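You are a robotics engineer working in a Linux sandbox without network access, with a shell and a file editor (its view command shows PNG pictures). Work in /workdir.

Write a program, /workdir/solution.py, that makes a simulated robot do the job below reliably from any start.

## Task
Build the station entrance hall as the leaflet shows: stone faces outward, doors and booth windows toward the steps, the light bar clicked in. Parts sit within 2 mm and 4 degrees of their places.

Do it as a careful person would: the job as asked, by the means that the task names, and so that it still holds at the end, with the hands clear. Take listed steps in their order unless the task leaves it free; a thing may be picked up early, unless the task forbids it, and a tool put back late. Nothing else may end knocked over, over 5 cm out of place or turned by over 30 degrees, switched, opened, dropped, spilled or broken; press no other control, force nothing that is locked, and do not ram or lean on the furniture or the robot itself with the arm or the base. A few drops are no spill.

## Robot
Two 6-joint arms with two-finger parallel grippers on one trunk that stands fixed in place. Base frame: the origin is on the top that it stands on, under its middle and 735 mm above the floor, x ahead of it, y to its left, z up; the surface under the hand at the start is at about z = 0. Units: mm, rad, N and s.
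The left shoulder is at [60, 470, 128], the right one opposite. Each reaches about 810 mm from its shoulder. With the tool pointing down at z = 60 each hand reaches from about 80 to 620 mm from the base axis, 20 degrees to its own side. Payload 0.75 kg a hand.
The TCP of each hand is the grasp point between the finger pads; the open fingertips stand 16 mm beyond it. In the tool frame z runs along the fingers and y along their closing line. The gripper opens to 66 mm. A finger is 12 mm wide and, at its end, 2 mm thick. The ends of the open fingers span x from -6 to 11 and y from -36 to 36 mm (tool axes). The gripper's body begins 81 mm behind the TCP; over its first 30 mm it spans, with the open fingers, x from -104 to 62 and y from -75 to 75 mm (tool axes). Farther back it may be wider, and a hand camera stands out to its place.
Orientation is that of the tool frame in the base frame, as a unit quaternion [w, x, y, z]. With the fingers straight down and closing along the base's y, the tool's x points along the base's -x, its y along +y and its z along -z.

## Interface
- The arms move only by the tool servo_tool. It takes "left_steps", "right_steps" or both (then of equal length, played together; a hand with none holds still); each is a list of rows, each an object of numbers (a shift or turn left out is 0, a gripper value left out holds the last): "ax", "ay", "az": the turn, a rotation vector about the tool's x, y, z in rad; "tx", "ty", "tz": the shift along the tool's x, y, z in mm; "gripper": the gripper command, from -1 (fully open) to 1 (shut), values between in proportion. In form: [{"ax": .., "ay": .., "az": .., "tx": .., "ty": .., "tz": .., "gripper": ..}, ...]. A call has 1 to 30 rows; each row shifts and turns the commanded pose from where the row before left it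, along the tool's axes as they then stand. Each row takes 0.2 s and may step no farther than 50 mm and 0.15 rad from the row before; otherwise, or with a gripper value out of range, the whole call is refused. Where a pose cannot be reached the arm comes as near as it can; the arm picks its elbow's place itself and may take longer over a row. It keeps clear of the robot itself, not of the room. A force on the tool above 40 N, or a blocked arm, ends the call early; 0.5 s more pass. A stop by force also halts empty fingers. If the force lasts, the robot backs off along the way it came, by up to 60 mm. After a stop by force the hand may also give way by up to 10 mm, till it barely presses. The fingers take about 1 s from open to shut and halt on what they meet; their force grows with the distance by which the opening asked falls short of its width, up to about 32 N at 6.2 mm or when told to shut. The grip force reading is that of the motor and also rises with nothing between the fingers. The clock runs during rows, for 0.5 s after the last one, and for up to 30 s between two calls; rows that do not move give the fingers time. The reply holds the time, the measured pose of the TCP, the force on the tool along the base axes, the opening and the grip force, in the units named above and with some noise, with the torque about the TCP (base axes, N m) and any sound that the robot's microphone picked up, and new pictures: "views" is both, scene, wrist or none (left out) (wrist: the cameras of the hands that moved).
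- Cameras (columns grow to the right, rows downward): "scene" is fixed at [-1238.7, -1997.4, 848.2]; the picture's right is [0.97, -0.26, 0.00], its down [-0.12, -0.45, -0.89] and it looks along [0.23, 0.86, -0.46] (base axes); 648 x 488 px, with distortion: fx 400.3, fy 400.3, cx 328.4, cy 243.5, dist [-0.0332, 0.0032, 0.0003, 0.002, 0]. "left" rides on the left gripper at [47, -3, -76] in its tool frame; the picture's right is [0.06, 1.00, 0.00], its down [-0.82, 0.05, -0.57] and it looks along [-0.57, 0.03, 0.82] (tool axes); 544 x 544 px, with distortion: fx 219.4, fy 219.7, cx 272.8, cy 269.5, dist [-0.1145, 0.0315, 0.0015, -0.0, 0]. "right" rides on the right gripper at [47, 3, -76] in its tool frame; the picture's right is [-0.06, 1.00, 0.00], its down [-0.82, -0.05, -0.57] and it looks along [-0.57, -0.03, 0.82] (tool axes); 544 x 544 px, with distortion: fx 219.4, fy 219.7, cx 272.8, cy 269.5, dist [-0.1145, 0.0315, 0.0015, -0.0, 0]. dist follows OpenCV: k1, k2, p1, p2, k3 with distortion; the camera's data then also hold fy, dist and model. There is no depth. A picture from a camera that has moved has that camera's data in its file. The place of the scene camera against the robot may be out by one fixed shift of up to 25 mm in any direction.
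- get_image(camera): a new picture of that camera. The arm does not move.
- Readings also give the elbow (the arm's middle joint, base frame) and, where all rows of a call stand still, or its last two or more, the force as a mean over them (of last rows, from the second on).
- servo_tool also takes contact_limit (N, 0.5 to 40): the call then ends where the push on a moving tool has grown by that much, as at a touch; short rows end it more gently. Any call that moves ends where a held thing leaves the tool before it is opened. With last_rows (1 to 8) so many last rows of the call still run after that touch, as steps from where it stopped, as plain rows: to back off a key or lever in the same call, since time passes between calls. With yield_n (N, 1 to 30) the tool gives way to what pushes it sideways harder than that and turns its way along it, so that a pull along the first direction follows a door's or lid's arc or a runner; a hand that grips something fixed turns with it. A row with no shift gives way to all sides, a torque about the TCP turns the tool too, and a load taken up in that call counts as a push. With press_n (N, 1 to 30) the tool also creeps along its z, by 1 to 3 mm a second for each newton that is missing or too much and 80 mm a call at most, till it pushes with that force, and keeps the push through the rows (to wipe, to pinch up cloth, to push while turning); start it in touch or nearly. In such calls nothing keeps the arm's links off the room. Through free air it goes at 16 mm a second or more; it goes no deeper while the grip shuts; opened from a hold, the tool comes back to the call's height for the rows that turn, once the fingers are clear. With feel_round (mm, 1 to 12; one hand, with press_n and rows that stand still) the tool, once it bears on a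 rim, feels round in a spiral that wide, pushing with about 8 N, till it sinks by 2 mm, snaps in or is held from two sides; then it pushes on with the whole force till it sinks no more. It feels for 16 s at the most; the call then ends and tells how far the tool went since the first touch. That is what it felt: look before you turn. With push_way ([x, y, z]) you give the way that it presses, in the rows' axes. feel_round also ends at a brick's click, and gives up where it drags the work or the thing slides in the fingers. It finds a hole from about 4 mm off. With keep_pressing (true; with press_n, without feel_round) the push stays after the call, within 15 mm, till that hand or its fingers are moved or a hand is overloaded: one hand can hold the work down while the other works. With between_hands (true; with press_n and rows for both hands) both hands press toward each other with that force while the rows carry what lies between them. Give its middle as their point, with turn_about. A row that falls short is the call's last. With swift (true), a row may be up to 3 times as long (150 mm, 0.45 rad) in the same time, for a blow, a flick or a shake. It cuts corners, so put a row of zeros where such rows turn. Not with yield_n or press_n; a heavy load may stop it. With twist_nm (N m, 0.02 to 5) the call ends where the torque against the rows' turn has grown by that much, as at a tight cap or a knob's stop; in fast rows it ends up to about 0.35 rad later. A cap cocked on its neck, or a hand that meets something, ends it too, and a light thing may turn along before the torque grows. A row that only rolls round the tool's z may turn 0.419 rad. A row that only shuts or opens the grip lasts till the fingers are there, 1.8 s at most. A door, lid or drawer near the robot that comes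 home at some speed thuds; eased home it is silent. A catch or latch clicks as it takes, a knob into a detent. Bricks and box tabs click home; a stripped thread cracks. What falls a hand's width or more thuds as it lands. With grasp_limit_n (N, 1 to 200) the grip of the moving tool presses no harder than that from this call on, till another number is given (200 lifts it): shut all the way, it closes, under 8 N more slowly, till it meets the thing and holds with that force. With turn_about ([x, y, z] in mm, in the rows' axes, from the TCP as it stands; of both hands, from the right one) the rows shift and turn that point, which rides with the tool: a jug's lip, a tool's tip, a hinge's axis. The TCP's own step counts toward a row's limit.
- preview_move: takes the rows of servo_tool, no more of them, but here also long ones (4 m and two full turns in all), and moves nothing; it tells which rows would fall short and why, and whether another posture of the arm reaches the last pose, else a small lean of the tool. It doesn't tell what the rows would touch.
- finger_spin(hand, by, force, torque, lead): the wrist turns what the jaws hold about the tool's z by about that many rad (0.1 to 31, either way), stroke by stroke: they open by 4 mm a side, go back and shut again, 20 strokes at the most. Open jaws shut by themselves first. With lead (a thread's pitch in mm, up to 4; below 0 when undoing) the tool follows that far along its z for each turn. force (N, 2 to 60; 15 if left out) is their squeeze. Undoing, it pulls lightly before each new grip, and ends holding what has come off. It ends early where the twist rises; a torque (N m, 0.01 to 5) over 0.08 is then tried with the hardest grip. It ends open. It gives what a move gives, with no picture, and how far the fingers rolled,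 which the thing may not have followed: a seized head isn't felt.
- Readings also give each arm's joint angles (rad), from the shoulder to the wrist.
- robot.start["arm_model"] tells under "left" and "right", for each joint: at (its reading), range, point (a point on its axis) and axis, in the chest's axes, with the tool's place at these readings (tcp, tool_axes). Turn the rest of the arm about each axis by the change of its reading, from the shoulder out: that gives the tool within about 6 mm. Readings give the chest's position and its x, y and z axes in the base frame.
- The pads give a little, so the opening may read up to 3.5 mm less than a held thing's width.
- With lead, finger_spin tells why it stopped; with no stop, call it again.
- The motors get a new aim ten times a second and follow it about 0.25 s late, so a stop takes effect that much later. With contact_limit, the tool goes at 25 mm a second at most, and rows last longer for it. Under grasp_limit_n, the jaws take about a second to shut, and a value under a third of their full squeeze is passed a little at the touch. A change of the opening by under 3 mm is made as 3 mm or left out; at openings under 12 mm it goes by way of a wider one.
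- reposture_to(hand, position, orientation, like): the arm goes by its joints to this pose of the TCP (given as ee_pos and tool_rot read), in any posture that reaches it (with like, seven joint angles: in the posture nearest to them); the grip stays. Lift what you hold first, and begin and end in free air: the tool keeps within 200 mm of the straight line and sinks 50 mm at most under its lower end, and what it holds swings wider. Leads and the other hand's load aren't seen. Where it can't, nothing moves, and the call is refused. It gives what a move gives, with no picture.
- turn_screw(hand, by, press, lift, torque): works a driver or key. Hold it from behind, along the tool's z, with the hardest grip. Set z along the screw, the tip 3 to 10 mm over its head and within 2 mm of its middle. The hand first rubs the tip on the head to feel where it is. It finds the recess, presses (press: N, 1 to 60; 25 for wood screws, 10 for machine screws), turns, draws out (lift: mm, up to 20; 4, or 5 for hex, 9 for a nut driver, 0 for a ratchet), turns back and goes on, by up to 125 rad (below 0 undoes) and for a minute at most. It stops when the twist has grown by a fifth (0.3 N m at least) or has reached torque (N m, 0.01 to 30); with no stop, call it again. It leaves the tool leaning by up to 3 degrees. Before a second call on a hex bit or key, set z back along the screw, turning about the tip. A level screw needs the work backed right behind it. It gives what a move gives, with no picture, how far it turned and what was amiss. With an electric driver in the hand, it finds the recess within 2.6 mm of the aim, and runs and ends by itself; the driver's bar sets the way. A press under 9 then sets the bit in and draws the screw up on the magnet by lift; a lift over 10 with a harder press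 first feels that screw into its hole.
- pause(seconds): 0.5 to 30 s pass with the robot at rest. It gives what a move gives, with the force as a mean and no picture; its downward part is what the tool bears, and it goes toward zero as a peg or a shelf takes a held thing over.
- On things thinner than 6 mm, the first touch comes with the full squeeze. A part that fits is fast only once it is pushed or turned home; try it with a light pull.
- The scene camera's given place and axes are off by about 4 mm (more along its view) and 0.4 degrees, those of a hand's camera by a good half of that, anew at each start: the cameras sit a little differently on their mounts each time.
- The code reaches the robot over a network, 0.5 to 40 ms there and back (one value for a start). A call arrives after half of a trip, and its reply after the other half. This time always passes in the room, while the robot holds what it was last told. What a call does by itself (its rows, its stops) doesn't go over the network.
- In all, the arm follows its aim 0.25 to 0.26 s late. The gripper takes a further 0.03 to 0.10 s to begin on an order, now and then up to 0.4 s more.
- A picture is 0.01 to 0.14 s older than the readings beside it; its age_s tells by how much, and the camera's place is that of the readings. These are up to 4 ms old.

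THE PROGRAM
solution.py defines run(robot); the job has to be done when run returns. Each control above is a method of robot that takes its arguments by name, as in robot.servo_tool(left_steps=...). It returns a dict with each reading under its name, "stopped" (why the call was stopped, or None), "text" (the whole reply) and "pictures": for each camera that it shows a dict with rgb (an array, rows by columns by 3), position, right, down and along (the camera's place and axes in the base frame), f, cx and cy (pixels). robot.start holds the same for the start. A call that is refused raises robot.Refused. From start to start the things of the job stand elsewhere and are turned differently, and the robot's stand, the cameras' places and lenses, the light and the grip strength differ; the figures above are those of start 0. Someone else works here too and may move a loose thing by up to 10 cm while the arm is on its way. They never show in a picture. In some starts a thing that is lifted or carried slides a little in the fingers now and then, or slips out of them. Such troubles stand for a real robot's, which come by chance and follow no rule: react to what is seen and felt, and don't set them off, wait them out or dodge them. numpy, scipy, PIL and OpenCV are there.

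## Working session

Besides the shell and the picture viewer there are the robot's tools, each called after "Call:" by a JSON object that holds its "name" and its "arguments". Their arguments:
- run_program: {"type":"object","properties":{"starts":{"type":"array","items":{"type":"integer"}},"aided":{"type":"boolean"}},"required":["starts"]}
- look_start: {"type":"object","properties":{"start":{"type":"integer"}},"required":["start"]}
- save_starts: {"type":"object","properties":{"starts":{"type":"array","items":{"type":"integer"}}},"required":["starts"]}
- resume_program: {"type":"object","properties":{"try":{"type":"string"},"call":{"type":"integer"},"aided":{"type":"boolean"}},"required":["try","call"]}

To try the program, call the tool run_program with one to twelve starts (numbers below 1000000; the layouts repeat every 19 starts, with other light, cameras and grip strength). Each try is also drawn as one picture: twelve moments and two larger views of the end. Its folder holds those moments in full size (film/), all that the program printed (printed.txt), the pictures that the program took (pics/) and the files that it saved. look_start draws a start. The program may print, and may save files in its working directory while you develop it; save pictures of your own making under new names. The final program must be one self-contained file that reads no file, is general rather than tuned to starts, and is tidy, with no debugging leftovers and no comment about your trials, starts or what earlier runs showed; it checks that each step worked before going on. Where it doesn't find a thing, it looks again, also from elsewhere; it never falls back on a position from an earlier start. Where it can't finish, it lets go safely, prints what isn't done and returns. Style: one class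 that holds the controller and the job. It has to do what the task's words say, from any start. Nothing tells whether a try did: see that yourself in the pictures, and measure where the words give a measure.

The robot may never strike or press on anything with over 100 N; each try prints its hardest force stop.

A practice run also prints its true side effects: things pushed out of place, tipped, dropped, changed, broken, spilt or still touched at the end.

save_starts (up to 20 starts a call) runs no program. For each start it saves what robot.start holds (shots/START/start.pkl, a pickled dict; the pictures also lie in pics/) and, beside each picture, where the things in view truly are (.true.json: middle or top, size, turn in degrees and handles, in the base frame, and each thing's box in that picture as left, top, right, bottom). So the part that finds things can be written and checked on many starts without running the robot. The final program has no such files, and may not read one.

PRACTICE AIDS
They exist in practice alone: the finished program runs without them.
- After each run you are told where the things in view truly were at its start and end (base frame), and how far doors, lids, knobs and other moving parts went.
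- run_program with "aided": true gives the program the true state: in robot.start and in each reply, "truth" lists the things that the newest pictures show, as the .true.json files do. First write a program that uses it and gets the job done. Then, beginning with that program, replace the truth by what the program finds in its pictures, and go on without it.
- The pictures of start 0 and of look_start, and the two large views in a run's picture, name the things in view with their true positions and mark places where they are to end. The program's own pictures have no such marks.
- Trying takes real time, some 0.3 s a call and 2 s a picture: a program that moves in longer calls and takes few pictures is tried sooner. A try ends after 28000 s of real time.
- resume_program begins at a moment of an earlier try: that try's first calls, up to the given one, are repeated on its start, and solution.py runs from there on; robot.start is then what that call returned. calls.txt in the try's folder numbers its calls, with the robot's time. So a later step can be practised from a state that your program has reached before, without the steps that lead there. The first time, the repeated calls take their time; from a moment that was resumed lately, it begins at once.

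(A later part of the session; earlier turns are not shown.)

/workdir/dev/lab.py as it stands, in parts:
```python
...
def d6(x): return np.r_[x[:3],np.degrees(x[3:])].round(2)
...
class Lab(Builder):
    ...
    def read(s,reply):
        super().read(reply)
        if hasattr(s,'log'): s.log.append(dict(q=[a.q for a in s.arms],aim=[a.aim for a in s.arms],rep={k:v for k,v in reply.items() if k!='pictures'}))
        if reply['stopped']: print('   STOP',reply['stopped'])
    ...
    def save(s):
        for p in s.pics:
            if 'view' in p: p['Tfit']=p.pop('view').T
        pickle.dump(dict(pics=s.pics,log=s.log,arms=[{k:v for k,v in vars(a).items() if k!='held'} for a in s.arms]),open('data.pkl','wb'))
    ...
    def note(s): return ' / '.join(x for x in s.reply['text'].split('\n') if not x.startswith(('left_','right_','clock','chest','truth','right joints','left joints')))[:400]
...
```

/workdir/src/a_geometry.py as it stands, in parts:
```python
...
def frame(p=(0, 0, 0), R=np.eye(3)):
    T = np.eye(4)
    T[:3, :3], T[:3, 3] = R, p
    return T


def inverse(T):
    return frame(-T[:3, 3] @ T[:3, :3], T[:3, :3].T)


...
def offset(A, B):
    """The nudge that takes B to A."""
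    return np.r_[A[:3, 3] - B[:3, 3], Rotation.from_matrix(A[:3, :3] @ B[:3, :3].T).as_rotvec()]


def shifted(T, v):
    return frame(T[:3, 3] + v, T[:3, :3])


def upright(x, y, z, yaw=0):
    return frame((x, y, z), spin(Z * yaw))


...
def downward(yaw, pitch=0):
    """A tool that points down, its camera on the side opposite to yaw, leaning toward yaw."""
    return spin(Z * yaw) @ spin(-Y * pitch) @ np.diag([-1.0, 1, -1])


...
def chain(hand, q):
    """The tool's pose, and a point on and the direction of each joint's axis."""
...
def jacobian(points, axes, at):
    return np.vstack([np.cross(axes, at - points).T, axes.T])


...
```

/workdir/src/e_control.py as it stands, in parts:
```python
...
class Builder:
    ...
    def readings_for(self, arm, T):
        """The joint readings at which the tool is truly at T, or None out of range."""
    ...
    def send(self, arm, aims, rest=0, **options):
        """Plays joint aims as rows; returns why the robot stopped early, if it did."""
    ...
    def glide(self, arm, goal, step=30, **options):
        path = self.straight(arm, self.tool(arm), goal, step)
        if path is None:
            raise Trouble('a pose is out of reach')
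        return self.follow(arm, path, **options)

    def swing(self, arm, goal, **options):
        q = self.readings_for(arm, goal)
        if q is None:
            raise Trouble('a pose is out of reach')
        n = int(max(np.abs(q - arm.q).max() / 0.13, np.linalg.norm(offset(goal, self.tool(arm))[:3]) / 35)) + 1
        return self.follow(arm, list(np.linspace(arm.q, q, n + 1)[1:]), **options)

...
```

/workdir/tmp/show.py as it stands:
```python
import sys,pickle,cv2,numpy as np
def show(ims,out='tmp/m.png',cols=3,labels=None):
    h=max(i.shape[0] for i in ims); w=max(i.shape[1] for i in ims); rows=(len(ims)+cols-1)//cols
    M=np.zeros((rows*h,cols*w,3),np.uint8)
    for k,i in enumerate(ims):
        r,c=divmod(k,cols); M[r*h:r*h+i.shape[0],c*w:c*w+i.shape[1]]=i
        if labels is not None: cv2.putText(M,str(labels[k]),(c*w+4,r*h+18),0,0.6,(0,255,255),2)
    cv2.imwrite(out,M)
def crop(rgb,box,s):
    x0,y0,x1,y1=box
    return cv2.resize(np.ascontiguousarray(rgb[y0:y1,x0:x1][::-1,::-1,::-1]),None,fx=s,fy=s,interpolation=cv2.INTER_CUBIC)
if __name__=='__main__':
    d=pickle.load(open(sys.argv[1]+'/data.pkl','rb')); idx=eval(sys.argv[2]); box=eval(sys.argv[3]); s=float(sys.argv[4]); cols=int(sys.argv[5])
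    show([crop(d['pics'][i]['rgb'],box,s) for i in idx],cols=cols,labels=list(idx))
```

```bash
cd /workdir && cat dev/lab.py; cat solution.py; cat tmp/pfit.py
```

```text
"""experiment harness around src/*"""
import glob,pickle,sys,time
exec(''.join(open(f).read() for f in sorted(glob.glob('/workdir/src/[a-e]_*.py'))))
np.set_printoptions(precision=2,suppress=True,linewidth=170)
def d6(x): return np.r_[x[:3],np.degrees(x[3:])].round(2)
def overlay(view,lines,s=3,pad=25,box=None):
    L=[l for l in lines if l.view is view]
    U=[project(view.lens,carry(inverse(view.T)@l.thing.T,l.points)) for l in L]
    if box is None:
        A=np.vstack(U) if U else np.array([[0,0],[544,544]]); box=np.clip(np.r_[A.min(0)-pad,A.max(0)+pad],0,544)
    x0,y0,x1,y1=[int(v) for v in box]
    im=cv2.resize(np.ascontiguousarray(view.image[y0:y1,x0:x1,::-1]).astype(np.uint8),None,fx=s,fy=s,interpolation=cv2.INTER_CUBIC)
    for l,u in zip(L,U):
        for p,w in zip(((u-[x0,y0]+.5)*s-.5).round().astype(int),l.weight):
            cv2.circle(im,(int(p[0]),int(p[1])),1 if s>2 else 0,(0,255,0) if w>.4 else (0,0,255),-1)
    return np.ascontiguousarray(im[::-1,::-1])
def coarse(view,thing,others):
    line=find_edges(outline(view,thing,others),36,8); best=[]
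    for a,b,c in product(np.arange(-.14,.141,.015),np.arange(-.14,.141,.015),(-.05,0,.05)):
        best.append((agreement(line,inverse(view.T@frame(R=spin(np.array([a,b,c]))))@thing.T,2.5)[1].sum(),a,b,c))
    view.T=view.T@frame(R=spin(np.array(max(best)[1:])))
class Lab(Builder):
    def __init__(s,robot,dy=0):
        super().__init__(robot); s.dy=dy; s.pics=[]; s.log=[]; s.n=0
        s.plate=body(PLATE,upright(352,-200+dy,21,-90*DEG)); s.fixed=[s.plate]
        s.ground=[body(shape([box((-500,900),(-1200,1200),(-10,0),TABLE),box((185,640),(-570+dy,200+dy),(0,9),MAT)],500),np.eye(4))]
    def read(s,reply):
        super().read(reply)
        if hasattr(s,'log'): s.log.append(dict(q=[a.q for a in s.arms],aim=[a.aim for a in s.arms],rep={k:v for k,v in reply.items() if k!='pictures'}))
        if reply['stopped']: print('   STOP',reply['stopped'])
    def snap(s,arm,tag=''):
        v=super().snap(arm); v.n=len(s.pics)
        s.pics.append(dict(rgb=v.image.astype(np.uint8),hand=arm.name,q=arm.q,T=v.T,info=v.info,tag=tag,tools=[s.tool(a) for a in s.arms],openings=[a.opening for a in s.arms],lens=v.lens,view=v)); return v
    def save(s):
        for p in s.pics:
            if 'view' in p: p['Tfit']=p.pop('view').T
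        pickle.dump(dict(pics=s.pics,log=s.log,arms=[{k:v for k,v in vars(a).items() if k!='held'} for a in s.arms]),open('data.pkl','wb'))
    def looking(s,arm,target,dist,R,u=0,v=-.5):
        return frame(np.array(target,float)-R@carry(s.eye(arm),np.array([u,v,1])*dist),R)
    def fix(s,arm,tag='cal'):
        v=s.snap(arm,tag); rough=np.sqrt(np.diag(np.linalg.inv(v.info))[3:]).max()/DEG
        if rough>1: coarse(v,s.plate,s.ground)
        fit([v],s.fixed,s.ground,FAR if rough>.3 else NEAR)
        print('fix',arm.name,v.n,'rough %.2f share %.2f n %d'%(rough,v.share,v.count),d6(offset(v.T,v.prior)))
        if v.share>.6: s.learn(v)
        return v
    def calibrate(s):
        a=s.right; c=s.plate.T[:3,3]
        for yaw,pitch,dist,u in((0,0,260,0),(20,5,220,.2),(60,15,200,-.2),(120,0,200,0),(170,-15,210,0),(60,-15,230,.3),(-30,15,200,0),(-70,0,190,-.2),(0,25,240,0),(0,-10,180,0)):
            try: s.swing(a,s.looking(a,c,dist,downward(yaw*DEG,pitch*DEG),u),rest=1)
            except Trouble: print('skip',yaw,pitch); continue
            s.fix(a)
        print('errors',np.degrees(a.errors[:12]),d6(a.errors[12:18]),d6(a.errors[18:]))
    def settle(s,arm,goal,tries=4,mm=.3,deg=.1,say=True):
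        out=[]
        for i in range(tries):
            s.glide(arm,goal,10,rest=1); e=d6(offset(s.tool(arm),goal)); out.append((np.linalg.norm(e[:3]).round(2),np.linalg.norm(e[3:]).round(2)))
            if out[-1][0]<mm and out[-1][1]<deg: break
        if say: print('  settle',' '.join('%.2f/%.2f'%o for o in out))
    def park(s): s.swing(s.left,frame((260,290,230),downward(-60*DEG,30*DEG)))
    def observer(s,target,dist=340,az=-65,down=33):
        """left camera looks at target"""
        l=s.left
        s.swing(l,s.looking(l,target,dist,downward(az*DEG,(90-down-8)*DEG),0,-.5),rest=1)
    def calibrate_left(s):
        for dist,az,down in((350,-65,48),(330,-55,42),(340,-75,40),(340,-65,33)):
            s.observer(s.plate.T[:3,3],dist,az,down); s.fix(s.left)
    def socket(s,x,y,turn=0,z=-5): return s.plate.T@upright(x,y,z,turn*DEG)
    def measure(s,form,inhand,arms,name,loose=(3,3),stages=None):
        r=s.right; th=body(form,s.tool(r)@inhand,tightness(*loose)); V=[s.snap(a,name) for a in arms]
        L=fit(V,[th]+s.fixed,s.ground,stages or FAR)
        new=s.eye(r)@inverse(V[0].T)@th.T
        print(name,[v.n for v in V],'share %.2f n %d'%(th.share,th.count),'cam',d6(offset(V[0].T,V[0].prior)),'change',d6(offset(th.T,s.tool(r)@inhand)),'sd',d6(np.sqrt(np.diag(th.spread))))
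        for v in V:
            u=project(v.lens,carry(inverse(v.T)@th.T,form.corners)); cv2.imwrite('o%03d.png'%v.n,overlay(v,L,3,box=np.clip(np.r_[u.min(0)-40,u.max(0)+40],0,544)))
        return th,V,new
    def feel(s,arm,press,radius,**kw):
        t0=s.reply['clock']; T0=s.tool(arm)
        s.read(s.robot.servo_tool(**{arm.name+'_steps':[{'tz':0.}]*2},press_n=press,push_way=list(map(float,-Z@T0[:3,:3])),**({'feel_round':radius} if radius else {}),**kw))
        arm.aim=arm.q+FRICTION_MIDDLE
        print('  feel %.1fs'%(s.reply['clock']-t0),d6(offset(s.tool(arm),T0)),'F',arm.force,'|',s.note())
    def note(s): return ' / '.join(x for x in s.reply['text'].split('\n') if not x.startswith(('left_','right_','clock','chest','truth','right joints','left joints')))[:400]
    def truth(s,name):
        r=s.robot.get_image(camera='right')
        return [(t['centre'],t['yaw'],t['tilt'],t['foot_top_z']) for t in r['truth'] if name in t['name']] if isinstance(r.get('truth'),list) else r.get('truth')
    def tr(s,name,near):
        c=[t for t in s.reply.get('truth',[]) if name in t['name']]
        if not c: return None
        t=min(c,key=lambda t:np.linalg.norm(np.array(t['centre'][:2])-near[:2])); return t['centre'][:2],t['yaw'],t['tilt'],t['foot_top_z'][0]
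    def take(s,T,depth,yaw,pitch,opening,dx=0,dy=0,lift=60,back=.6,force=200):
        r=s.right; R=downward(yaw*DEG,pitch*DEG); G=frame(carry(T,(dx,dy,depth))-16*R[:,2],R)
        s.park(); s.glide(r,frame((*s.tool(r)[:2,3],max(200,s.tool(r)[2,3])),s.tool(r)[:3,:3])) if s.tool(r)[2,3]<190 else 0
        s.swing(r,frame((G[0,3]*.5+160,G[1,3]*.5-110,220),R)); s.grip(r,opening)
        s.swing(r,frame(G[:3,3]-R[:,2]*20+Z*40,R),rest=1); s.snap(r,'look')
        s.glide(r,shifted(G,Z*15),15,rest=1); s.glide(r,G,8,rest=1); print('at',d6(offset(s.tool(r),G)))
        T0=s.tool(r); s.grip(r,0,grasp_limit_n=force); print('grip',r.opening,s.reply['right_gripper_force'],d6(offset(s.tool(r),T0)),s.note())
        inhand=inverse(s.tool(r))@T
        s.glide(r,shifted(s.tool(r),Z*25),10); print('lifted',r.opening,r.force,s.note())
        s.glide(r,shifted(s.tool(r),(0,-back*lift,lift)),30); return inhand
import sys; sys.path.insert(0,'/workdir/dev')
from lab import *
def inspect(b,name,T,form,depth,yaw,pitch,opening,dist,yaws,**kw):
    r,l=b.right,b.left; print('==',name); f0=None
    ih=b.take(T,depth,yaw,pitch,opening,**kw); back=b.tool(r)
    c=np.array([300,-140,175.]); h=form.high[2]/2
    def show(yw,tilt=0):
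        R=spin(X*tilt*DEG)@spin(Z*yw*DEG); P=frame(c-R[:,2]*h,R)
        try: b.swing(r,P@inverse(ih),rest=2)
        except Trouble as e: print('skip',yw,tilt,e); return False
        return True
    show(yaws[0]); b.snap(r,name); b.pics[-1]['inhand']=ih
    for down in(0,):
        b.swing(l,b.looking(l,c,dist+60,downward(-90*DEG,(79-down)*DEG),0,-.45)); b.swing(l,b.looking(l,c,dist,downward(-90*DEG,(79-down)*DEG),0,-.45),rest=1)
        for yw,tilt in [(y,0) for y in yaws]+[(yaws[-1],45),(yaws[0],45)]:
            if show(yw,tilt): b.snap(l,name); b.pics[-1]['inhand']=ih
    print(b.note(),r.opening); b.park(); show(yaws[0]); b.swing(r,back)
    b.glide(r,shifted(T,Z*25)@inverse(ih),20); b.glide(r,shifted(T,Z*1)@inverse(ih),5,rest=1); b.grip(r,opening); b.glide(r,shifted(b.tool(r),Z*40),15)
    b.glide(r,shifted(b.tool(r),(0,-30,30)),25)
def run(robot):
    b=Lab(robot); r,l=b.right,b.left
    try:
        b.park(); b.calibrate(); b.swing(r,frame((250,-330,220),downward(0,0)))
        b.calibrate_left(); b.park()
        b.swing(r,frame((235,-65,170),downward(0,0))); b.grip(r,30)
        for z in (102,98,94,90,85,80,72,64,55,40):
            b.glide(r,frame((235,-65,9+z+16),downward(0,0)),6,rest=1); zz=b.tool(r)[2,3]-25; b.grip(r,0); print('tips',zz.round(1),r.opening); b.grip(r,30)
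        b.glide(r,frame((235,-65,190),downward(0,0)),15)
        jobs=[('column',upright(235,-65,9,-90*DEG),COLUMN,80,0,0,34,135,(-90,-45,0),{}),
          ('side',upright(295,-15,9,-90*DEG),SIDE,82,90,10,36,135,(-90,-135,-180,0),dict(lift=50)),
          ('turret',upright(474,-186,9,-12*DEG),TURRET,22,-12,0,50,120,(-12,0,45),dict(back=0)),
          ('dome',upright(477,-255,9,0),DOME,8,0,0,45,115,(0,90),dict(back=0)),
          ('bench',upright(151,-40,0,2*DEG),BENCH,6,92,0,60,115,(0,-45,-90),dict(lift=130)),
          ('booth',upright(117,28,0,-178*DEG),BOOTH,20,92,10,56,120,(-178,-225,-270,0),dict(lift=130)),
          ('bar',upright(128,-170,0,83*DEG),BAR,2,83,0,36,150,(90,45,0),dict(back=0,lift=100)),
          ('frame',upright(275,-435,9,-90*DEG),FRAME,6,90,0,30,200,(-90,-135,-180,0),dict(back=0,dy=-14.2,lift=100)),
          ('roof',upright(430,-450,9,-90*DEG),ROOF,31,0,0,56,200,(-90,-180,0),dict(back=0,lift=100)),
          ('door',upright(350,35,9,-90*DEG),WALL,84,90,25,40,190,(-90,-135,-180,0),dict(lift=95,back=1.3)),
          ('window',upright(405,35,9,-90*DEG),WALL,84,90,35,40,190,(-90,-135,-180,0),dict(lift=95,back=1.5))]
        for j in jobs:
            try: inspect(b,*j[:-1],**j[-1])
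            except Trouble as e: print('TROUBLE',e,b.note()); b.grip(r,40); b.glide(r,shifted(b.tool(r),(-10,-30,40)),15)
    finally: b.save()
import sys,pickle; sys.path[:0]=['dev','tmp']
from lab import *
from show import show
def lathe16(r,m,n=16): return lathe(r,m,n)
def m_side(p): return [block(p.L,p.D,.5,p.foot,STONE),block(p.L,p.t,p.foot,p.H,CREAM),block(p.ww,p.t+.1,p.a0,p.a1,GLASS),block(p.ww,p.t+.1,p.b0,p.b1,GLASS),
   box((-p.L/2,p.L/2),(-p.t/2-p.c,0),(p.c0,p.H),STONE),box((-p.L/2,p.L/2),(-p.t/2-p.c2,0),(p.d0,p.d1),STONE)]
def m_wall(p,door=False):
    S=[block(p.L,p.D,.5,p.foot,STONE),block(p.L-20,p.t,p.foot,p.H,CREAM)]+[block(p.pier,p.D,p.foot,p.H,STONE,x=s*(p.L-p.pier)/2) for s in(-1,1)]
    for k in range(-2,3):
        S+=[block(p.ww,p.t+.1,p.b0,p.b1,GLASS,x=k*p.dx),block(p.ww,p.t+.1,p.foot,p.a1,RED,x=k*p.dx) if door and abs(k)<2 else block(p.ww,p.t+.1,p.a0,p.a1,GLASS,x=k*p.dx)]
    return S+[box((-p.L/2+5,p.L/2-5),(-p.t/2-p.c,0),(p.c0,p.H),STONE)]
def m_column(p): return [block(p.L,p.L,.5,p.foot,SAND),lathe([(p.r3,p.foot),(p.r3,p.z3)],SAND),lathe([(p.r0,p.z3),(p.rm,42),(p.r1,93)],SAND),lathe([(p.r1,93),(p.r2,p.c0)],SAND),block(p.cap,p.cap,p.c0,p.H,SAND),lathe([(p.pr,p.H),(p.pr,103),(p.pr2,p.top)],BROWN,8)]
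def m_turret(p): return [block(p.L,p.L,.5,p.c0,STONE),block(p.cap,p.cap,p.c0,p.H,WHITE),lathe([(p.pr,p.H),(p.pr,p.top-1.5),(p.pr-1.5,p.top)],STONE,12)]+[(np.array([((p.r*np.cos(a),s*(p.L/2+.3),p.zc+p.r*np.sin(a)))[::1] for a in np.arange(16)*np.pi/8 for s in(-1,1)])[:,o],DARK) for o in([0,1,2],[1,0,2])]
def m_dome(p): return [lathe([(p.r,0),(p.r,p.z0)]+[(p.r*np.cos(a),p.z0+p.h*np.sin(a)) for a in(.35,.7,1.05,1.4)],TEAL,24),lathe([(p.fr,p.z0+p.h),(.3,p.top)],TEAL,6)]
def m_booth(p): return [block(p.L,p.D,.5,p.c0,GREEN),block(p.L2,p.D2,p.c0,p.H,WHITE)]+[block(p.ww,1,p.a0,p.a1,SAND,x=s*p.dx,y=-p.D/2+.3) for s in(-1,1)]
def m_bar(p): return [block(p.L,p.D,.3,p.H,WHITE)]
def m_frame(p): 
    R=lambda w,d,z0,z1,m,x0,ys:[box((-w/2,-x0),(-d/2,d/2),(z0,z1),m),box((x0,w/2),(-d/2,d/2),(z0,z1),m)]+[box((-x0,x0),y,(z0,z1),m) for y in zip([-d/2]+ys[1::2],ys[::2]+[d/2])]
    return R(p.L2,p.D2,p.c0,p.H,WHITE,p.Li/2,[-p.Di/2,p.Di/2])+R(p.L,p.D,0,p.deck,STONE,p.xo,[p.y0,p.y1,p.y2,p.y3])+[block(p.hole,p.hole,-.05,2,DARK,x=(k-2.5)*p.dx,y=p.hy) for k in range(6)]
def m_roof(p): return [gable(p.L,p.D,0,p.eave,p.ridge,SLATE),block(p.S,p.S,20,p.floor,STONE)]+[box(x,y,(p.floor,p.H),STONE) for a,b in[(p.S/2,p.Si/2)] for x,y in(((-a,-b),(-a,a)),((b,a),(-a,a)),((-b,b),(-a,-b)),((-b,b),(b,a)))]
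F=lambda v:(v,.15)
wall=dict(L=F(174),D=F(14),H=F(100),foot=10,t=6,ww=15,a0=20,a1=40,b0=51,b1=86,c=1.2,c0=96,pier=14,dx=29.2)
M=dict(side=(m_side,dict(L=F(46),D=F(12),H=F(100),foot=10,t=6,ww=15,a0=20,a1=40,b0=51,b1=86,c=1.2,c0=96,c2=1,d0=43,d1=46.5)),
 window=(m_wall,wall),door=(lambda p:m_wall(p,True),wall),
 column=(m_column,dict(L=F(16),H=F(100),top=F(106),foot=11,r3=7.4,z3=14,r0=6.2,rm=6.1,r1=5.3,r2=6.8,c0=97,cap=14.5,pr=2,pr2=1)),
 turret=(m_turret,dict(L=F(24),cap=F(28),top=F(44),c0=34,H=37,pr=4,r=8.5,zc=22)),
 dome=(m_dome,dict(r=F(12),top=F(30),z0=11,h=12,fr=1.5)),
 booth=(m_booth,dict(L=F(30),D=F(18),L2=F(32),D2=F(20),H=F(36),c0=34,ww=10,a0=18,a1=31,dx=6.8)),
 bar=(m_bar,dict(L=F(140),D=12,H=8)),
 frame=(m_frame,dict(L2=F(187),D2=F(125),H=F(22),c0=16,Li=180,Di=118,L=178,D=115,deck=17.7,xo=73.3,y0=-37.7,y1=-22.4,y2=-6,y3=43,hole=5,dx=F(32.12),hy=-48.3)),
 roof=(m_roof,dict(L=F(179),D=F(117),H=F(44),eave=6,ridge=31,S=32,Si=25,floor=39)))
def build(fn,names,x):
    S=fn(Record(**dict(zip(names,x)))); return S,np.vstack([c for c,_ in S])
def bary(S,s):
    o=0;E=[]
    for c,_ in S:
        h=ConvexHull(c); E+=[(o+t[i],o+t[(i+1)%3]) for t in h.simplices for i in range(3)]; o+=len(c)
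    E=np.unique(np.sort(E,1),axis=0); A,B=s.corners[E[:,0]],s.corners[E[:,1]]; D=B-A
    t=np.clip(((s.points[:,None]-A)*D).sum(2)/(D*D).sum(1),0,1); d=np.linalg.norm(A+t[...,None]*D-s.points[:,None],axis=2)+1-np.abs(s.along@D.T)/np.linalg.norm(D,axis=1); k=d.argmin(1)
    return E[k],t[np.arange(len(k)),k]
def views_of(name,run='013_start10'):
    d=pickle.load(open(f'runs/{run}/data.pkl','rb')); out=[]
    for i,p in enumerate(d['pics']):
        if p['tag']==name:
            v=Record(n=i,image=p['rgb'].astype(np.float32),lens=p['lens'],T=p['T'],info=None,screens=[b for T,o in zip(p['tools'],p['openings']) for b in hand_bodies(T,o)])
            out.append((v,p['tools'][0]@p['inhand']))
    return out
def pfit(name,V,out=None,grid=True):
    fn,P=M[name]; names=list(P); x0=np.array([v[0] if isinstance(v,tuple) else v for v in P.values()],float); sd=np.array([v[1] if isinstance(v,tuple) else 1.5 for v in P.values()]); x=x0.copy()
    S,_=build(fn,names,x); s=shape(S,1.5); B=[body(s,T,tightness(5,4)) for v,T in V]
    def lines(reach):
        L=[]
        for (v,_),b in zip(V,B):
            l=outline(v,b,[]); l.contrast*=0; L.append(find_edges(l,reach,6 if reach>8 else 3))
        return L
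    if grid:
      for l in lines(16):
        Mx=inverse(l.view.T)@l.thing.T; best=max((agreement(l,shifted(Mx,(a,c,0)),1.5)[1].sum(),a,c) for a in np.arange(-8,8.1,1) for c in np.arange(-8,8.1,1))
        l.thing.T=l.view.T@shifted(Mx,(*best[1:],0))
    for it,(reach,sg) in enumerate([(6,3),(6,2.5),(5,2),(4,1.5),(4,1.2),(3,1),(3,.8),(3,.7),(3,.6),(3,.6)]):
        S,C=build(fn,names,x); s=shape(S,1.5); E,t=bary(S,s); dC=np.array([(build(fn,names,x+e*.01)[1]-C)/.01 for e in np.eye(len(x))]); dP=dC[:,E[:,0]]*(1-t)[:,None]+dC[:,E[:,1]]*t[:,None]
        for b in B: b.shape=s
        n=len(x); N=n+6*len(B); H=np.zeros((N,N)); g=np.zeros(N); w0=1/sd**2*(1e4 if it<2 else 1); H[:n,:n]=np.diag(w0); g[:n]=(x0-x)*w0; L=lines(reach)
        for i,l in enumerate(L):
            b=l.thing; sl=slice(n+6*i,n+6*i+6); H[sl,sl]+=b.info; g[sl]+=b.info@offset(b.prior,b.T)
            l.miss,l.weight=agreement(l,inverse(l.view.T)@b.T,sg); G=l.gain@l.view.T[:3,:3].T; J=np.zeros((len(G),N))
            J[:,sl]=np.c_[G,np.cross(carry(b.T,l.points)-b.T[:3,3],G)]; J[:,:n]=np.einsum('pnk,nk->np',dP[:,l.index],G@b.T[:3,:3]); W=J.T*l.weight/.5; H+=W@J; g+=W@l.miss
        st=np.linalg.solve(H,g); x+=st[:n]
        for i,b in enumerate(B): b.T=nudge(b.T,st[n+6*i:n+6*i+6])
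    e=np.sqrt(np.diag(np.linalg.inv(H)))[:n]
    print(name,' '.join('%s=%.1f%s'%(k,v,'?' if q>.4 else '') for k,v,q in zip(names,x,e)),'| shares',np.round([l.weight.mean() for l in L],2))
    return [(l.view,l.thing.T) for l in L],[overlay(l.view,[l],2,10) for l in L]
if __name__=='__main__':
    for name in sys.argv[1:] or M:
        V,ims=pfit(name,views_of(name)); show(ims,'tmp/p_%s.png'%name,cols=4); pickle.dump([(v.n,T) for v,T in V],open(f'tmp/p_{name}.pkl','wb'))
```

View /workdir/start0/pics/000_scene.png

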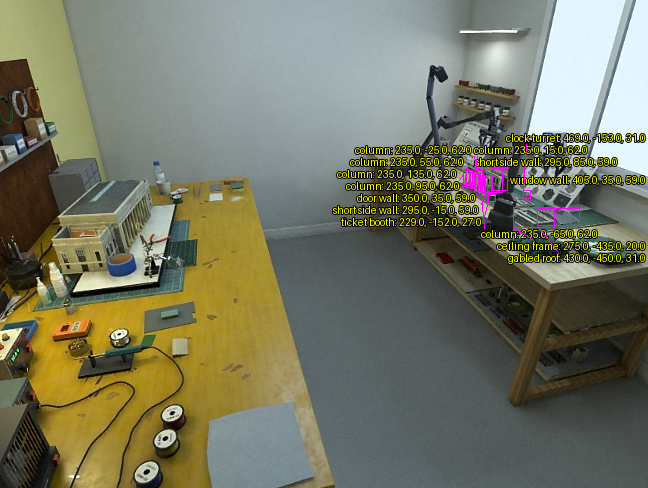

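```bash
cd /workdir && cat tmp/show.py tmp/mont.py tmp/ins.py tmp/lg.py; ls shots/0 shots/0/pics; cat shots/0/pics/*right*.true.json | head -60; cat runs/011_start10/calls.txt | tail -5; ls runs/013_start10 runs/013_start10/film
```

```text
import sys,pickle,cv2,numpy as np
def show(ims,out='tmp/m.png',cols=3,labels=None):
    h=max(i.shape[0] for i in ims); w=max(i.shape[1] for i in ims); rows=(len(ims)+cols-1)//cols
    M=np.zeros((rows*h,cols*w,3),np.uint8)
    for k,i in enumerate(ims):
        r,c=divmod(k,cols); M[r*h:r*h+i.shape[0],c*w:c*w+i.shape[1]]=i
        if labels is not None: cv2.putText(M,str(labels[k]),(c*w+4,r*h+18),0,0.6,(0,255,255),2)
    cv2.imwrite(out,M)
def crop(rgb,box,s):
    x0,y0,x1,y1=box
    return cv2.resize(np.ascontiguousarray(rgb[y0:y1,x0:x1][::-1,::-1,::-1]),None,fx=s,fy=s,interpolation=cv2.INTER_CUBIC)
if __name__=='__main__':
    d=pickle.load(open(sys.argv[1]+'/data.pkl','rb')); idx=eval(sys.argv[2]); box=eval(sys.argv[3]); s=float(sys.argv[4]); cols=int(sys.argv[5])
    show([crop(d['pics'][i]['rgb'],box,s) for i in idx],cols=cols,labels=list(idx))
import sys, cv2, numpy as np
def montage(files, out, cols=3, scale=1.0, rot=False):
    ims=[cv2.imread(f) for f in files]
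    if rot: ims=[cv2.rotate(i,cv2.ROTATE_180) for i in ims]
    h=max(i.shape[0] for i in ims); w=max(i.shape[1] for i in ims)
    rows=(len(ims)+cols-1)//cols
    M=np.zeros((rows*h,cols*w,3),np.uint8)
    for k,i in enumerate(ims):
        r,c=divmod(k,cols); M[r*h:r*h+i.shape[0],c*w:c*w+i.shape[1]]=i
        cv2.putText(M,'/'.join(files[k].split('/')[-3:])[-34:],(c*w+4,r*h+h-8),0,0.55,(0,255,255),1)
    if scale!=1: M=cv2.resize(M,None,fx=scale,fy=scale,interpolation=cv2.INTER_AREA if scale<1 else cv2.INTER_CUBIC)
    cv2.imwrite(out,M)
if __name__=='__main__':
    montage(sys.argv[4:],sys.argv[1],int(sys.argv[2]),float(sys.argv[3]))
import sys,pickle; sys.path[:0]=['dev','tmp']
from lab import *
from show import show
d=pickle.load(open(f'runs/{sys.argv[1]}/data.pkl','rb')); names=sys.argv[2].split(','); hw,hh,s,cols=[float(x) for x in sys.argv[3].split(',')]
ims=[];lab=[]
for i,p in enumerate(d['pics']):
    if p['tag'] in names and p['hand']=='left':
        u=project(p['lens'],carry(inverse(p['T']),[300,-140,175.])); x0,y0=int(max(0,u[0]-hw)),int(max(0,u[1]-hh))
        im=p['rgb'][y0:y0+int(2*hh),x0:x0+int(2*hw),::-1]; im=(255*(im/255)**.75).astype(np.uint8)
        ims.append(cv2.resize(np.ascontiguousarray(im[::-1,::-1]),None,fx=s,fy=s,interpolation=cv2.INTER_CUBIC)); lab.append(i)
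show(ims,cols=int(cols),labels=lab)
import pickle,numpy as np,sys
np.set_printoptions(precision=2,suppress=True,linewidth=200)
d=pickle.load(open(sys.argv[1]+'/data.pkl','rb')); L=d['log']
for i in range(int(sys.argv[2]),min(len(L),int(sys.argv[3]))):
    r=L[i]['rep']; n=' / '.join(x for x in r['text'].split('\n') if not x.startswith(('left_','right_','clock','chest','truth','right joints','left joints')))[:330]
    print(i,r['clock'],r['right_ee_pos'],'lag',np.degrees(L[i]['aim'][0]-L[i]['q'][0]).round(1) if 0 else '',r['right_contact_force'],r['right_grip_width'],n)
shots/0:
pics
start.pkl

shots/0/pics:
000_left.json
000_left.png
000_left.true.json
000_right.json
000_right.png
000_right.true.json
000_scene.json
000_scene.png
000_scene.true.json
{"time_s": 0.0, "things": [{"name": "window wall", "centre": [405.0, 35.0, 59.0], "size": [174.0, 14.0, 100.0], "yaw": -90.0, "tilt": 0, "foot_top_z": [9.0, 109.0], "box": [513, 123, 552, 145]}, {"name": "door wall", "centre": [350.0, 35.0, 59.0], "size": [174.0, 14.0, 100.0], "yaw": -90.0, "tilt": 0, "foot_top_z": [9.0, 109.0]}, {"name": "short side wall", "centre": [295.0, 85.0, 59.0], "size": [46.0, 12.0, 100.0], "yaw": -90.0, "tilt": 0, "foot_top_z": [9.0, 109.0]}, {"name": "double bench", "centre": [133.0, 17.0, 9.0], "size": [36.0, 14.0, 17.0], "yaw": 179.0, "tilt": 0, "foot_top_z": [0.0, 17.0]}, {"name": "short side wall", "centre": [295.0, -15.0, 59.0], "size": [46.0, 12.0, 100.0], "yaw": -90.0, "tilt": 0, "foot_top_z": [9.0, 109.0]}, {"name": "ticket booth", "centre": [229.0, -152.0, 27.0], "size": [32.0, 20.0, 36.0], "yaw": 142.0, "tilt": 0, "foot_top_z": [9.0, 45.0]}, {"name": "column", "centre": [235.0, 135.0, 62.0], "size": [16.0, 16.0, 106.0], "yaw": -90.0, "tilt": 0, "foot_top_z": [9.0, 115.0]}, {"name": "column",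 "centre": [235.0, 95.0, 62.0], "size": [16.0, 16.0, 106.0], "yaw": -90.0, "tilt": 0, "foot_top_z": [9.0, 115.0]}, {"name": "column", "centre": [235.0, 55.0, 62.0], "size": [16.0, 16.0, 106.0], "yaw": -90.0, "tilt": 0, "foot_top_z": [9.0, 115.0]}, {"name": "column", "centre": [235.0, 15.0, 62.0], "size": [16.0, 16.0, 106.0], "yaw": -90.0, "tilt": 0, "foot_top_z": [9.0, 115.0]}, {"name": "column", "centre": [235.0, -25.0, 62.0], "size": [16.0, 16.0, 106.0], "yaw": -90.0, "tilt": 0, "foot_top_z": [9.0, 115.0]}, {"name": "column", "centre": [235.0, -65.0, 62.0], "size": [16.0, 16.0, 106.0], "yaw": -90.0, "tilt": 0, "foot_top_z": [9.0, 115.0]}, {"name": "ceiling frame", "centre": [275.0, -435.0, 20.0], "size": [187.0, 125.0, 22.0], "yaw": -90.0, "tilt": 0, "foot_top_z": [9.0, 31.0], "box": [13, -29, 268, 92]}, {"name": "gabled roof", "centre": [430.0, -450.0, 31.0], "size": [179.0, 117.0, 44.0], "yaw": -90.0, "tilt": 0, "foot_top_z": [9.0, 53.0], "box": [95, 113, 263, 228]}, {"name": "clock turret", "centre": [469.0, -153.0, 31.0], "size": [28.0, 28.0, 44.0], "yaw": 145.0, "tilt": 0, "foot_top_z": [9.0, 53.0], "box": [403, 178, 448, 216]}, {"name": "dome", "centre": [475.0, -312.0, 24.0], "size": [24.0, 24.0, 30.0], "yaw": -90.0, "tilt": 0, "foot_top_z": [9.0, 39.0], "box": [289, 190, 308, 211]}]}106 187.9 s get_image
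107 189.7 s servo_tool
108 191.0 s servo_tool
109 191.0 s get_image
110 191.9 s servo_tool
runs/013_start10:
calls.txt
data.pkl
film
film.png
pics
printed.txt
solution.py

runs/013_start10/film:
00_0s.png
01_25s.png
02_61s.png
03_84s.png
04_122s.png
05_151s.png
06_210s.png
07_261s.png
08_361s.png
09_448s.png
10_584s.png
11_629s.png
```

```bash
cd /workdir && python3 tmp/show.py runs/013_start10 "[0,2,6,10,13,14]" "(0,0,544,544)" 1 3
```

```text
(no output)
```

View /workdir/tmp/m.png

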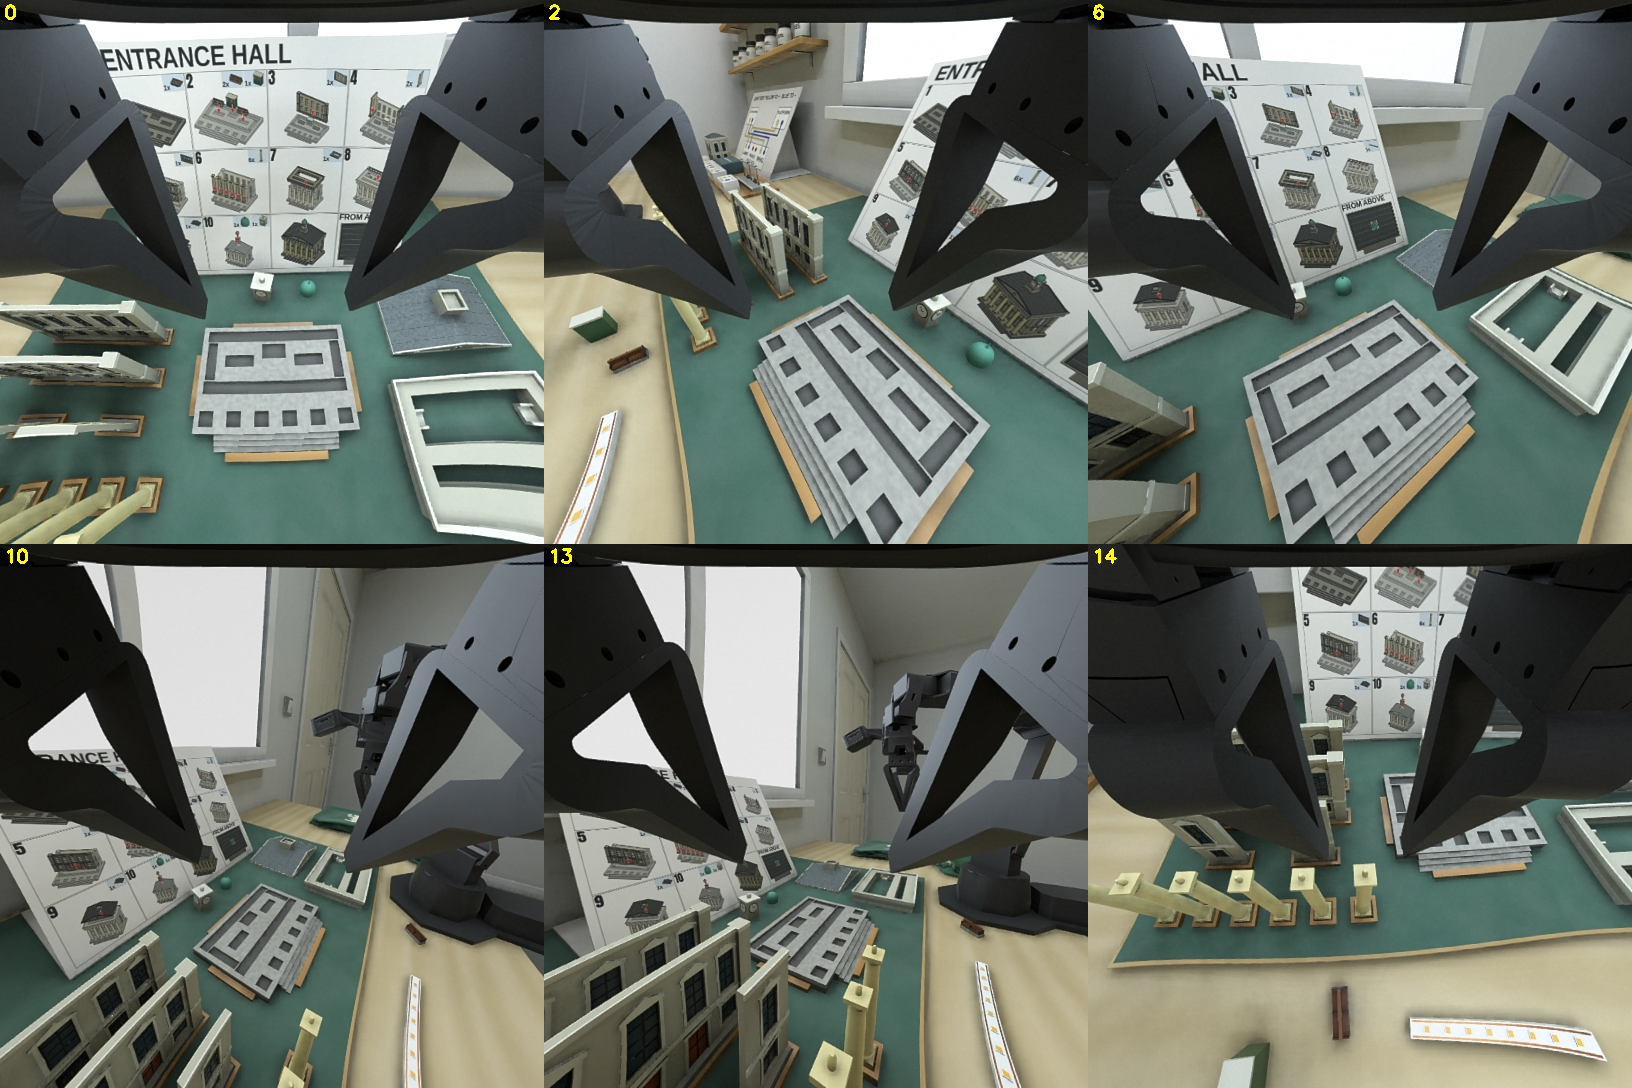

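```bash
cd /workdir
cat > solution.py <<'E'
import sys; sys.path.insert(0,'/workdir/dev')
from lab import *
from itertools import combinations
def align(b,r,ih,goal,half,middle):
    W=np.array([1,1,0,15,15,half]); out=[]
    for it in range(14):
        T,pts,ax=chain(r.name,r.q); P=T@ih; J=jacobian(pts,ax,P[:3,3]); e=offset(goal,P)
        e=e-J[:,1]*e[2]/J[2,1]; J=J-np.outer(J[:,1],J[2]/J[2,1]); e=e*W; J=J*W[:,None]
        out.append('%.2f'%np.linalg.norm(e))
        if np.linalg.norm(e)<.4: break
        best=None
        for n in (1,2,3,4,5):
            for S in combinations((0,2,3,4,5),n):
                A=J[:,S]; d=np.linalg.lstsq(A,e,rcond=None)[0]; c=((e-A@d)**2).sum()+(A**2).sum()*(.06*DEG)**2
                if best is None or c<best[0]: best=(c,S,d)
        d=np.zeros(6); d[list(best[1])]=best[2]; q0=r.q
        aim=r.q+d+middle+np.sign(d)*FRICTION_BAND
        b.send(r,[aim],0); moved=r.q-q0
        print('    want',np.degrees(d),'got',np.degrees(moved))
        middle+=np.where(d!=0,.4*np.clip(d-moved,-.3*DEG,.3*DEG)+np.sign(d)*.04*DEG*(np.abs(moved)<.03*DEG),0)
    print('  align',' '.join(out)); return middle
def run(robot):
    b=Lab(robot); r,l=b.right,b.left; rng=np.random.default_rng(1)
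    try:
        ih=inverse(frame((0,0,100),downward(0,0)))
        for k in range(12):
            goal=upright(rng.uniform(300,400),rng.uniform(-280,-120),130,rng.choice([0,90])*DEG)
            b.swing(r,shifted(goal,Z*40)@inverse(ih)); 
            q=b.readings_for(r,goal@inverse(ih)); q[1]-=.6*DEG
            b.glide(r,chain('right',q)[0],12,rest=1)
            middle=align(b,r,ih,goal,(10,80)[k%2],FRICTION_MIDDLE.copy())
            q0=r.q; T0=chain('right',q0)[0]@ih
            aim=r.q+middle; b.send(r,[aim+np.eye(6)[1]*(FRICTION_BAND[1]+x*DEG) for x in (.3,.6,.9,1.2)],0)
            q1=q0.copy(); q1[1]=r.q[1]
            print('DESC',np.degrees(r.q-q0),'dev',d6(offset(chain('right',r.q)[0]@ih,chain('right',q1)[0]@ih)),'middle',np.degrees(middle))
            q0=r.q; b.read(robot.pause(seconds=3)); print('  creep',np.degrees(r.q-q0))
            r.aim=r.aim+FRICTION_MIDDLE-middle
        T=chain('right',r.q)[0]; q0=r.q
        b.read(robot.reposture_to(hand='right',position=list(T[:3,3]),orientation=list(np.roll(Rotation.from_matrix(T[:3,:3]).as_quat(),1)))); print(b.note(),np.degrees(r.q-q0))
    finally: b.save()
E
```

```text
(no output)
```

Call:
{"name": "run_program", "arguments": {"starts": [10], "aided": true}}

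```text
start 10: the program ran to its end; ended at 145 s after 114 calls; force stops 0; side effects: none; picture: runs/014_start10/film.png
truly, at the start (base frame, mm): window wall middle [405.0, 35.0, 59.0], turned -90.0 degrees; door wall middle [350.0, 35.0, 59.0], turned -90.0 degrees; short side wall middle [295.0, 85.0, 59.0], turned -90.0 degrees; double bench middle [151.0, -40.0, 9.0], turned 2.0 degrees; short side wall middle [295.0, -15.0, 59.0], turned -90.0 degrees; double bench middle [115.0, -336.0, 9.0], turned -47.0 degrees; ticket booth middle [117.0, 28.0, 18.0], turned -178.0 degrees; column middle [235.0, 135.0, 62.0], turned -90.0 degrees; column middle [235.0, 95.0, 62.0], turned -90.0 degrees; column middle [235.0, 55.0, 62.0], turned -90.0 degrees; column middle [235.0, 15.0, 62.0], turned -90.0 degrees; column middle [235.0, -25.0, 62.0], turned -90.0 degrees; column middle [235.0, -65.0, 62.0], turned -90.0 degrees; ceiling frame middle [275.0, -435.0, 20.0], turned -90.0 degrees; gabled roof middle [430.0, -450.0, 31.0], turned -90.0 degrees; clock turret middle [474.0, -186.0, 31.0], turned -12.0 degrees
truly, at the end (base frame, mm): window wall middle [405.0, 35.0, 59.0], turned -90.0 degrees; door wall middle [350.0, 35.0, 59.0], turned -90.0 degrees; short side wall middle [295.0, 85.0, 59.0], turned -90.0 degrees; double bench middle [151.0, -40.0, 9.0], turned 2.0 degrees; short side wall middle [295.0, -15.0, 59.0], turned -90.0 degrees; ticket booth middle [117.0, 28.0, 18.0], turned -178.0 degrees; column middle [235.0, 135.0, 62.0], turned -90.0 degrees; column middle [235.0, 95.0, 62.0], turned -90.0 degrees; column middle [235.0, 55.0, 62.0], turned -90.0 degrees; column middle [235.0, 15.0, 62.0], turned -90.0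 degrees; column middle [235.0, -25.0, 62.0], turned -90.0 degrees; column middle [235.0, -65.0, 62.0], turned -90.0 degrees; ceiling frame middle [275.0, -435.0, 20.0], turned -90.0 degrees; gabled roof middle [430.0, -450.0, 31.0], turned -90.0 degrees; clock turret middle [474.0, -186.0, 31.0], turned -12.0 degrees; dome middle [477.0, -255.0, 24.0], turned 31.0 degrees
.24 0.   0.09] got [-0.    0.    0.26  0.39 -0.43 -0.01]
    want [ 0.    0.    0.3  -0.14  0.    0.1 ] got [ 0.02 -0.03  1.38 -0.38 -0.84  0.17]
    want [ 0.    0.    0.    0.2   0.   -0.07] got [-0.01 -0.01  0.16 -0.   -0.12 -0.  ]
    want [ 0.    0.    0.    0.22  0.   -0.07] got [-0.   -0.06  0.04  0.42  0.01 -0.17]
    want [ 0.    0.   -0.08 -0.19  0.    0.1 ] got [-0.02 -0.02  0.   -0.31 -0.39  0.19]
    want [ 0.    0.   -2.43  0.16  2.31 -0.1 ] got [ 0.03  0.05 -2.39  0.41  2.29 -0.18]
    want [ 0.    0.   -0.08 -0.29  0.    0.1 ] got [-0.02 -0.01 -0.2  -0.4   0.09  0.1 ]
    want [0.   0.   0.   0.15 0.   0.  ] got [ 0.01 -0.02 -0.02  0.39 -0.29 -0.  ]
    want [ 0.    0.    0.4  -0.27  0.    0.  ] got [-0.02 -0.02  0.97 -0.58 -0.51  0.02]
    want [0.   0.   0.   0.34 0.   0.  ] got [ 0.    0.    0.    0.4   0.01 -0.01]
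    want [ 0.    0.    0.   -0.07  0.    0.  ] got [ 0.03 -0.01  0.01 -0.39 -0.51  0.01]
    want [0.   0.   0.67 0.26 0.   0.  ] got [-0.03 -0.02  0.62  0.39 -0.05 -0.01]
    want [ 0.    0.    0.12 -0.08  0.    0.  ] got [ 0.02 -0.01 -0.02 -0.4  -0.02 -0.01]
  align 2.86 1.23 1.47 1.06 1.19 1.10 1.90 1.55 0.77 2.16 1.75 0.45 3.14 0.67
DESC [-0.02  0.48  0.17 -0.01 -0.33 -0.  ] dev [ 0.86  0.58 -0.88  0.11 -0.12 -0.02] middle [ 0.   -0.35 -0.03  0.38  0.01  0.07]
  creep [ 0.02  0.06  0.01  0.01 -0.    0.  ]
    want [0.   0.   0.14 0.   0.   0.21] got [ 0.   -0.02  0.41  0.02 -0.22  0.29]
  align 0.72 0.36
DESC [ 0.01  1.29 -0.09 -0.01 -0.    0.  ] dev [ 0.29  0.32  0.45  0.05 -0.07  0.01] middle [ 0.   -0.35  0.14  0.    0.   -0.03]
  creep [ 0.05  0.02 -0.01 -0.02 -0.01  0.01]
    want [ 0.    0.    0.25  0.    0.   -0.23] got [-0.02  0.03  0.02 -0.02  0.34 -0.25]
    want [ 0.    0.   -0.14  0.08  0.    0.  ] got [ 0.03 -0.01 -0.37  0.13  0.26  0.01]
    want [ 0.   0.   0.  -0.1  0.   0. ] got [-0.01 -0.01 -0.03 -0.46  0.31  0.01]
    want [ 0.    0.   -0.36  0.38  0.    0.  ] got [-0.01  0.02 -0.12  0.57  0.1  -0.01]
    want [ 0.    0.   -0.34 -0.17  0.    0.  ] got [ 0.03 -0.03 -0.31 -0.12  0.    0.  ]
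    want [ 0.   0.   0.  -0.1  0.   0. ] got [-0.    0.03 -0.23 -0.09 -0.12 -0.  ]
    want [0.   0.   0.34 0.   0.   0.  ] got [-0.01 -0.01  0.12 -0.01  0.23 -0.  ]
  align 1.28 0.78 0.59 2.62 1.86 0.54 1.64 0.26
DESC [0.01 1.28 0.1  0.01 0.07 0.  ] dev [-0.59 -0.62 -0.53 -0.13  0.11  0.01] middle [ 0.   -0.35  0.46 -0.    0.    0.01]
  creep [ 0.    0.03  0.   -0.01 -0.01  0.  ]
 [-0.02  0.4   0.03 -0.01  0.02 -0.  ]
```

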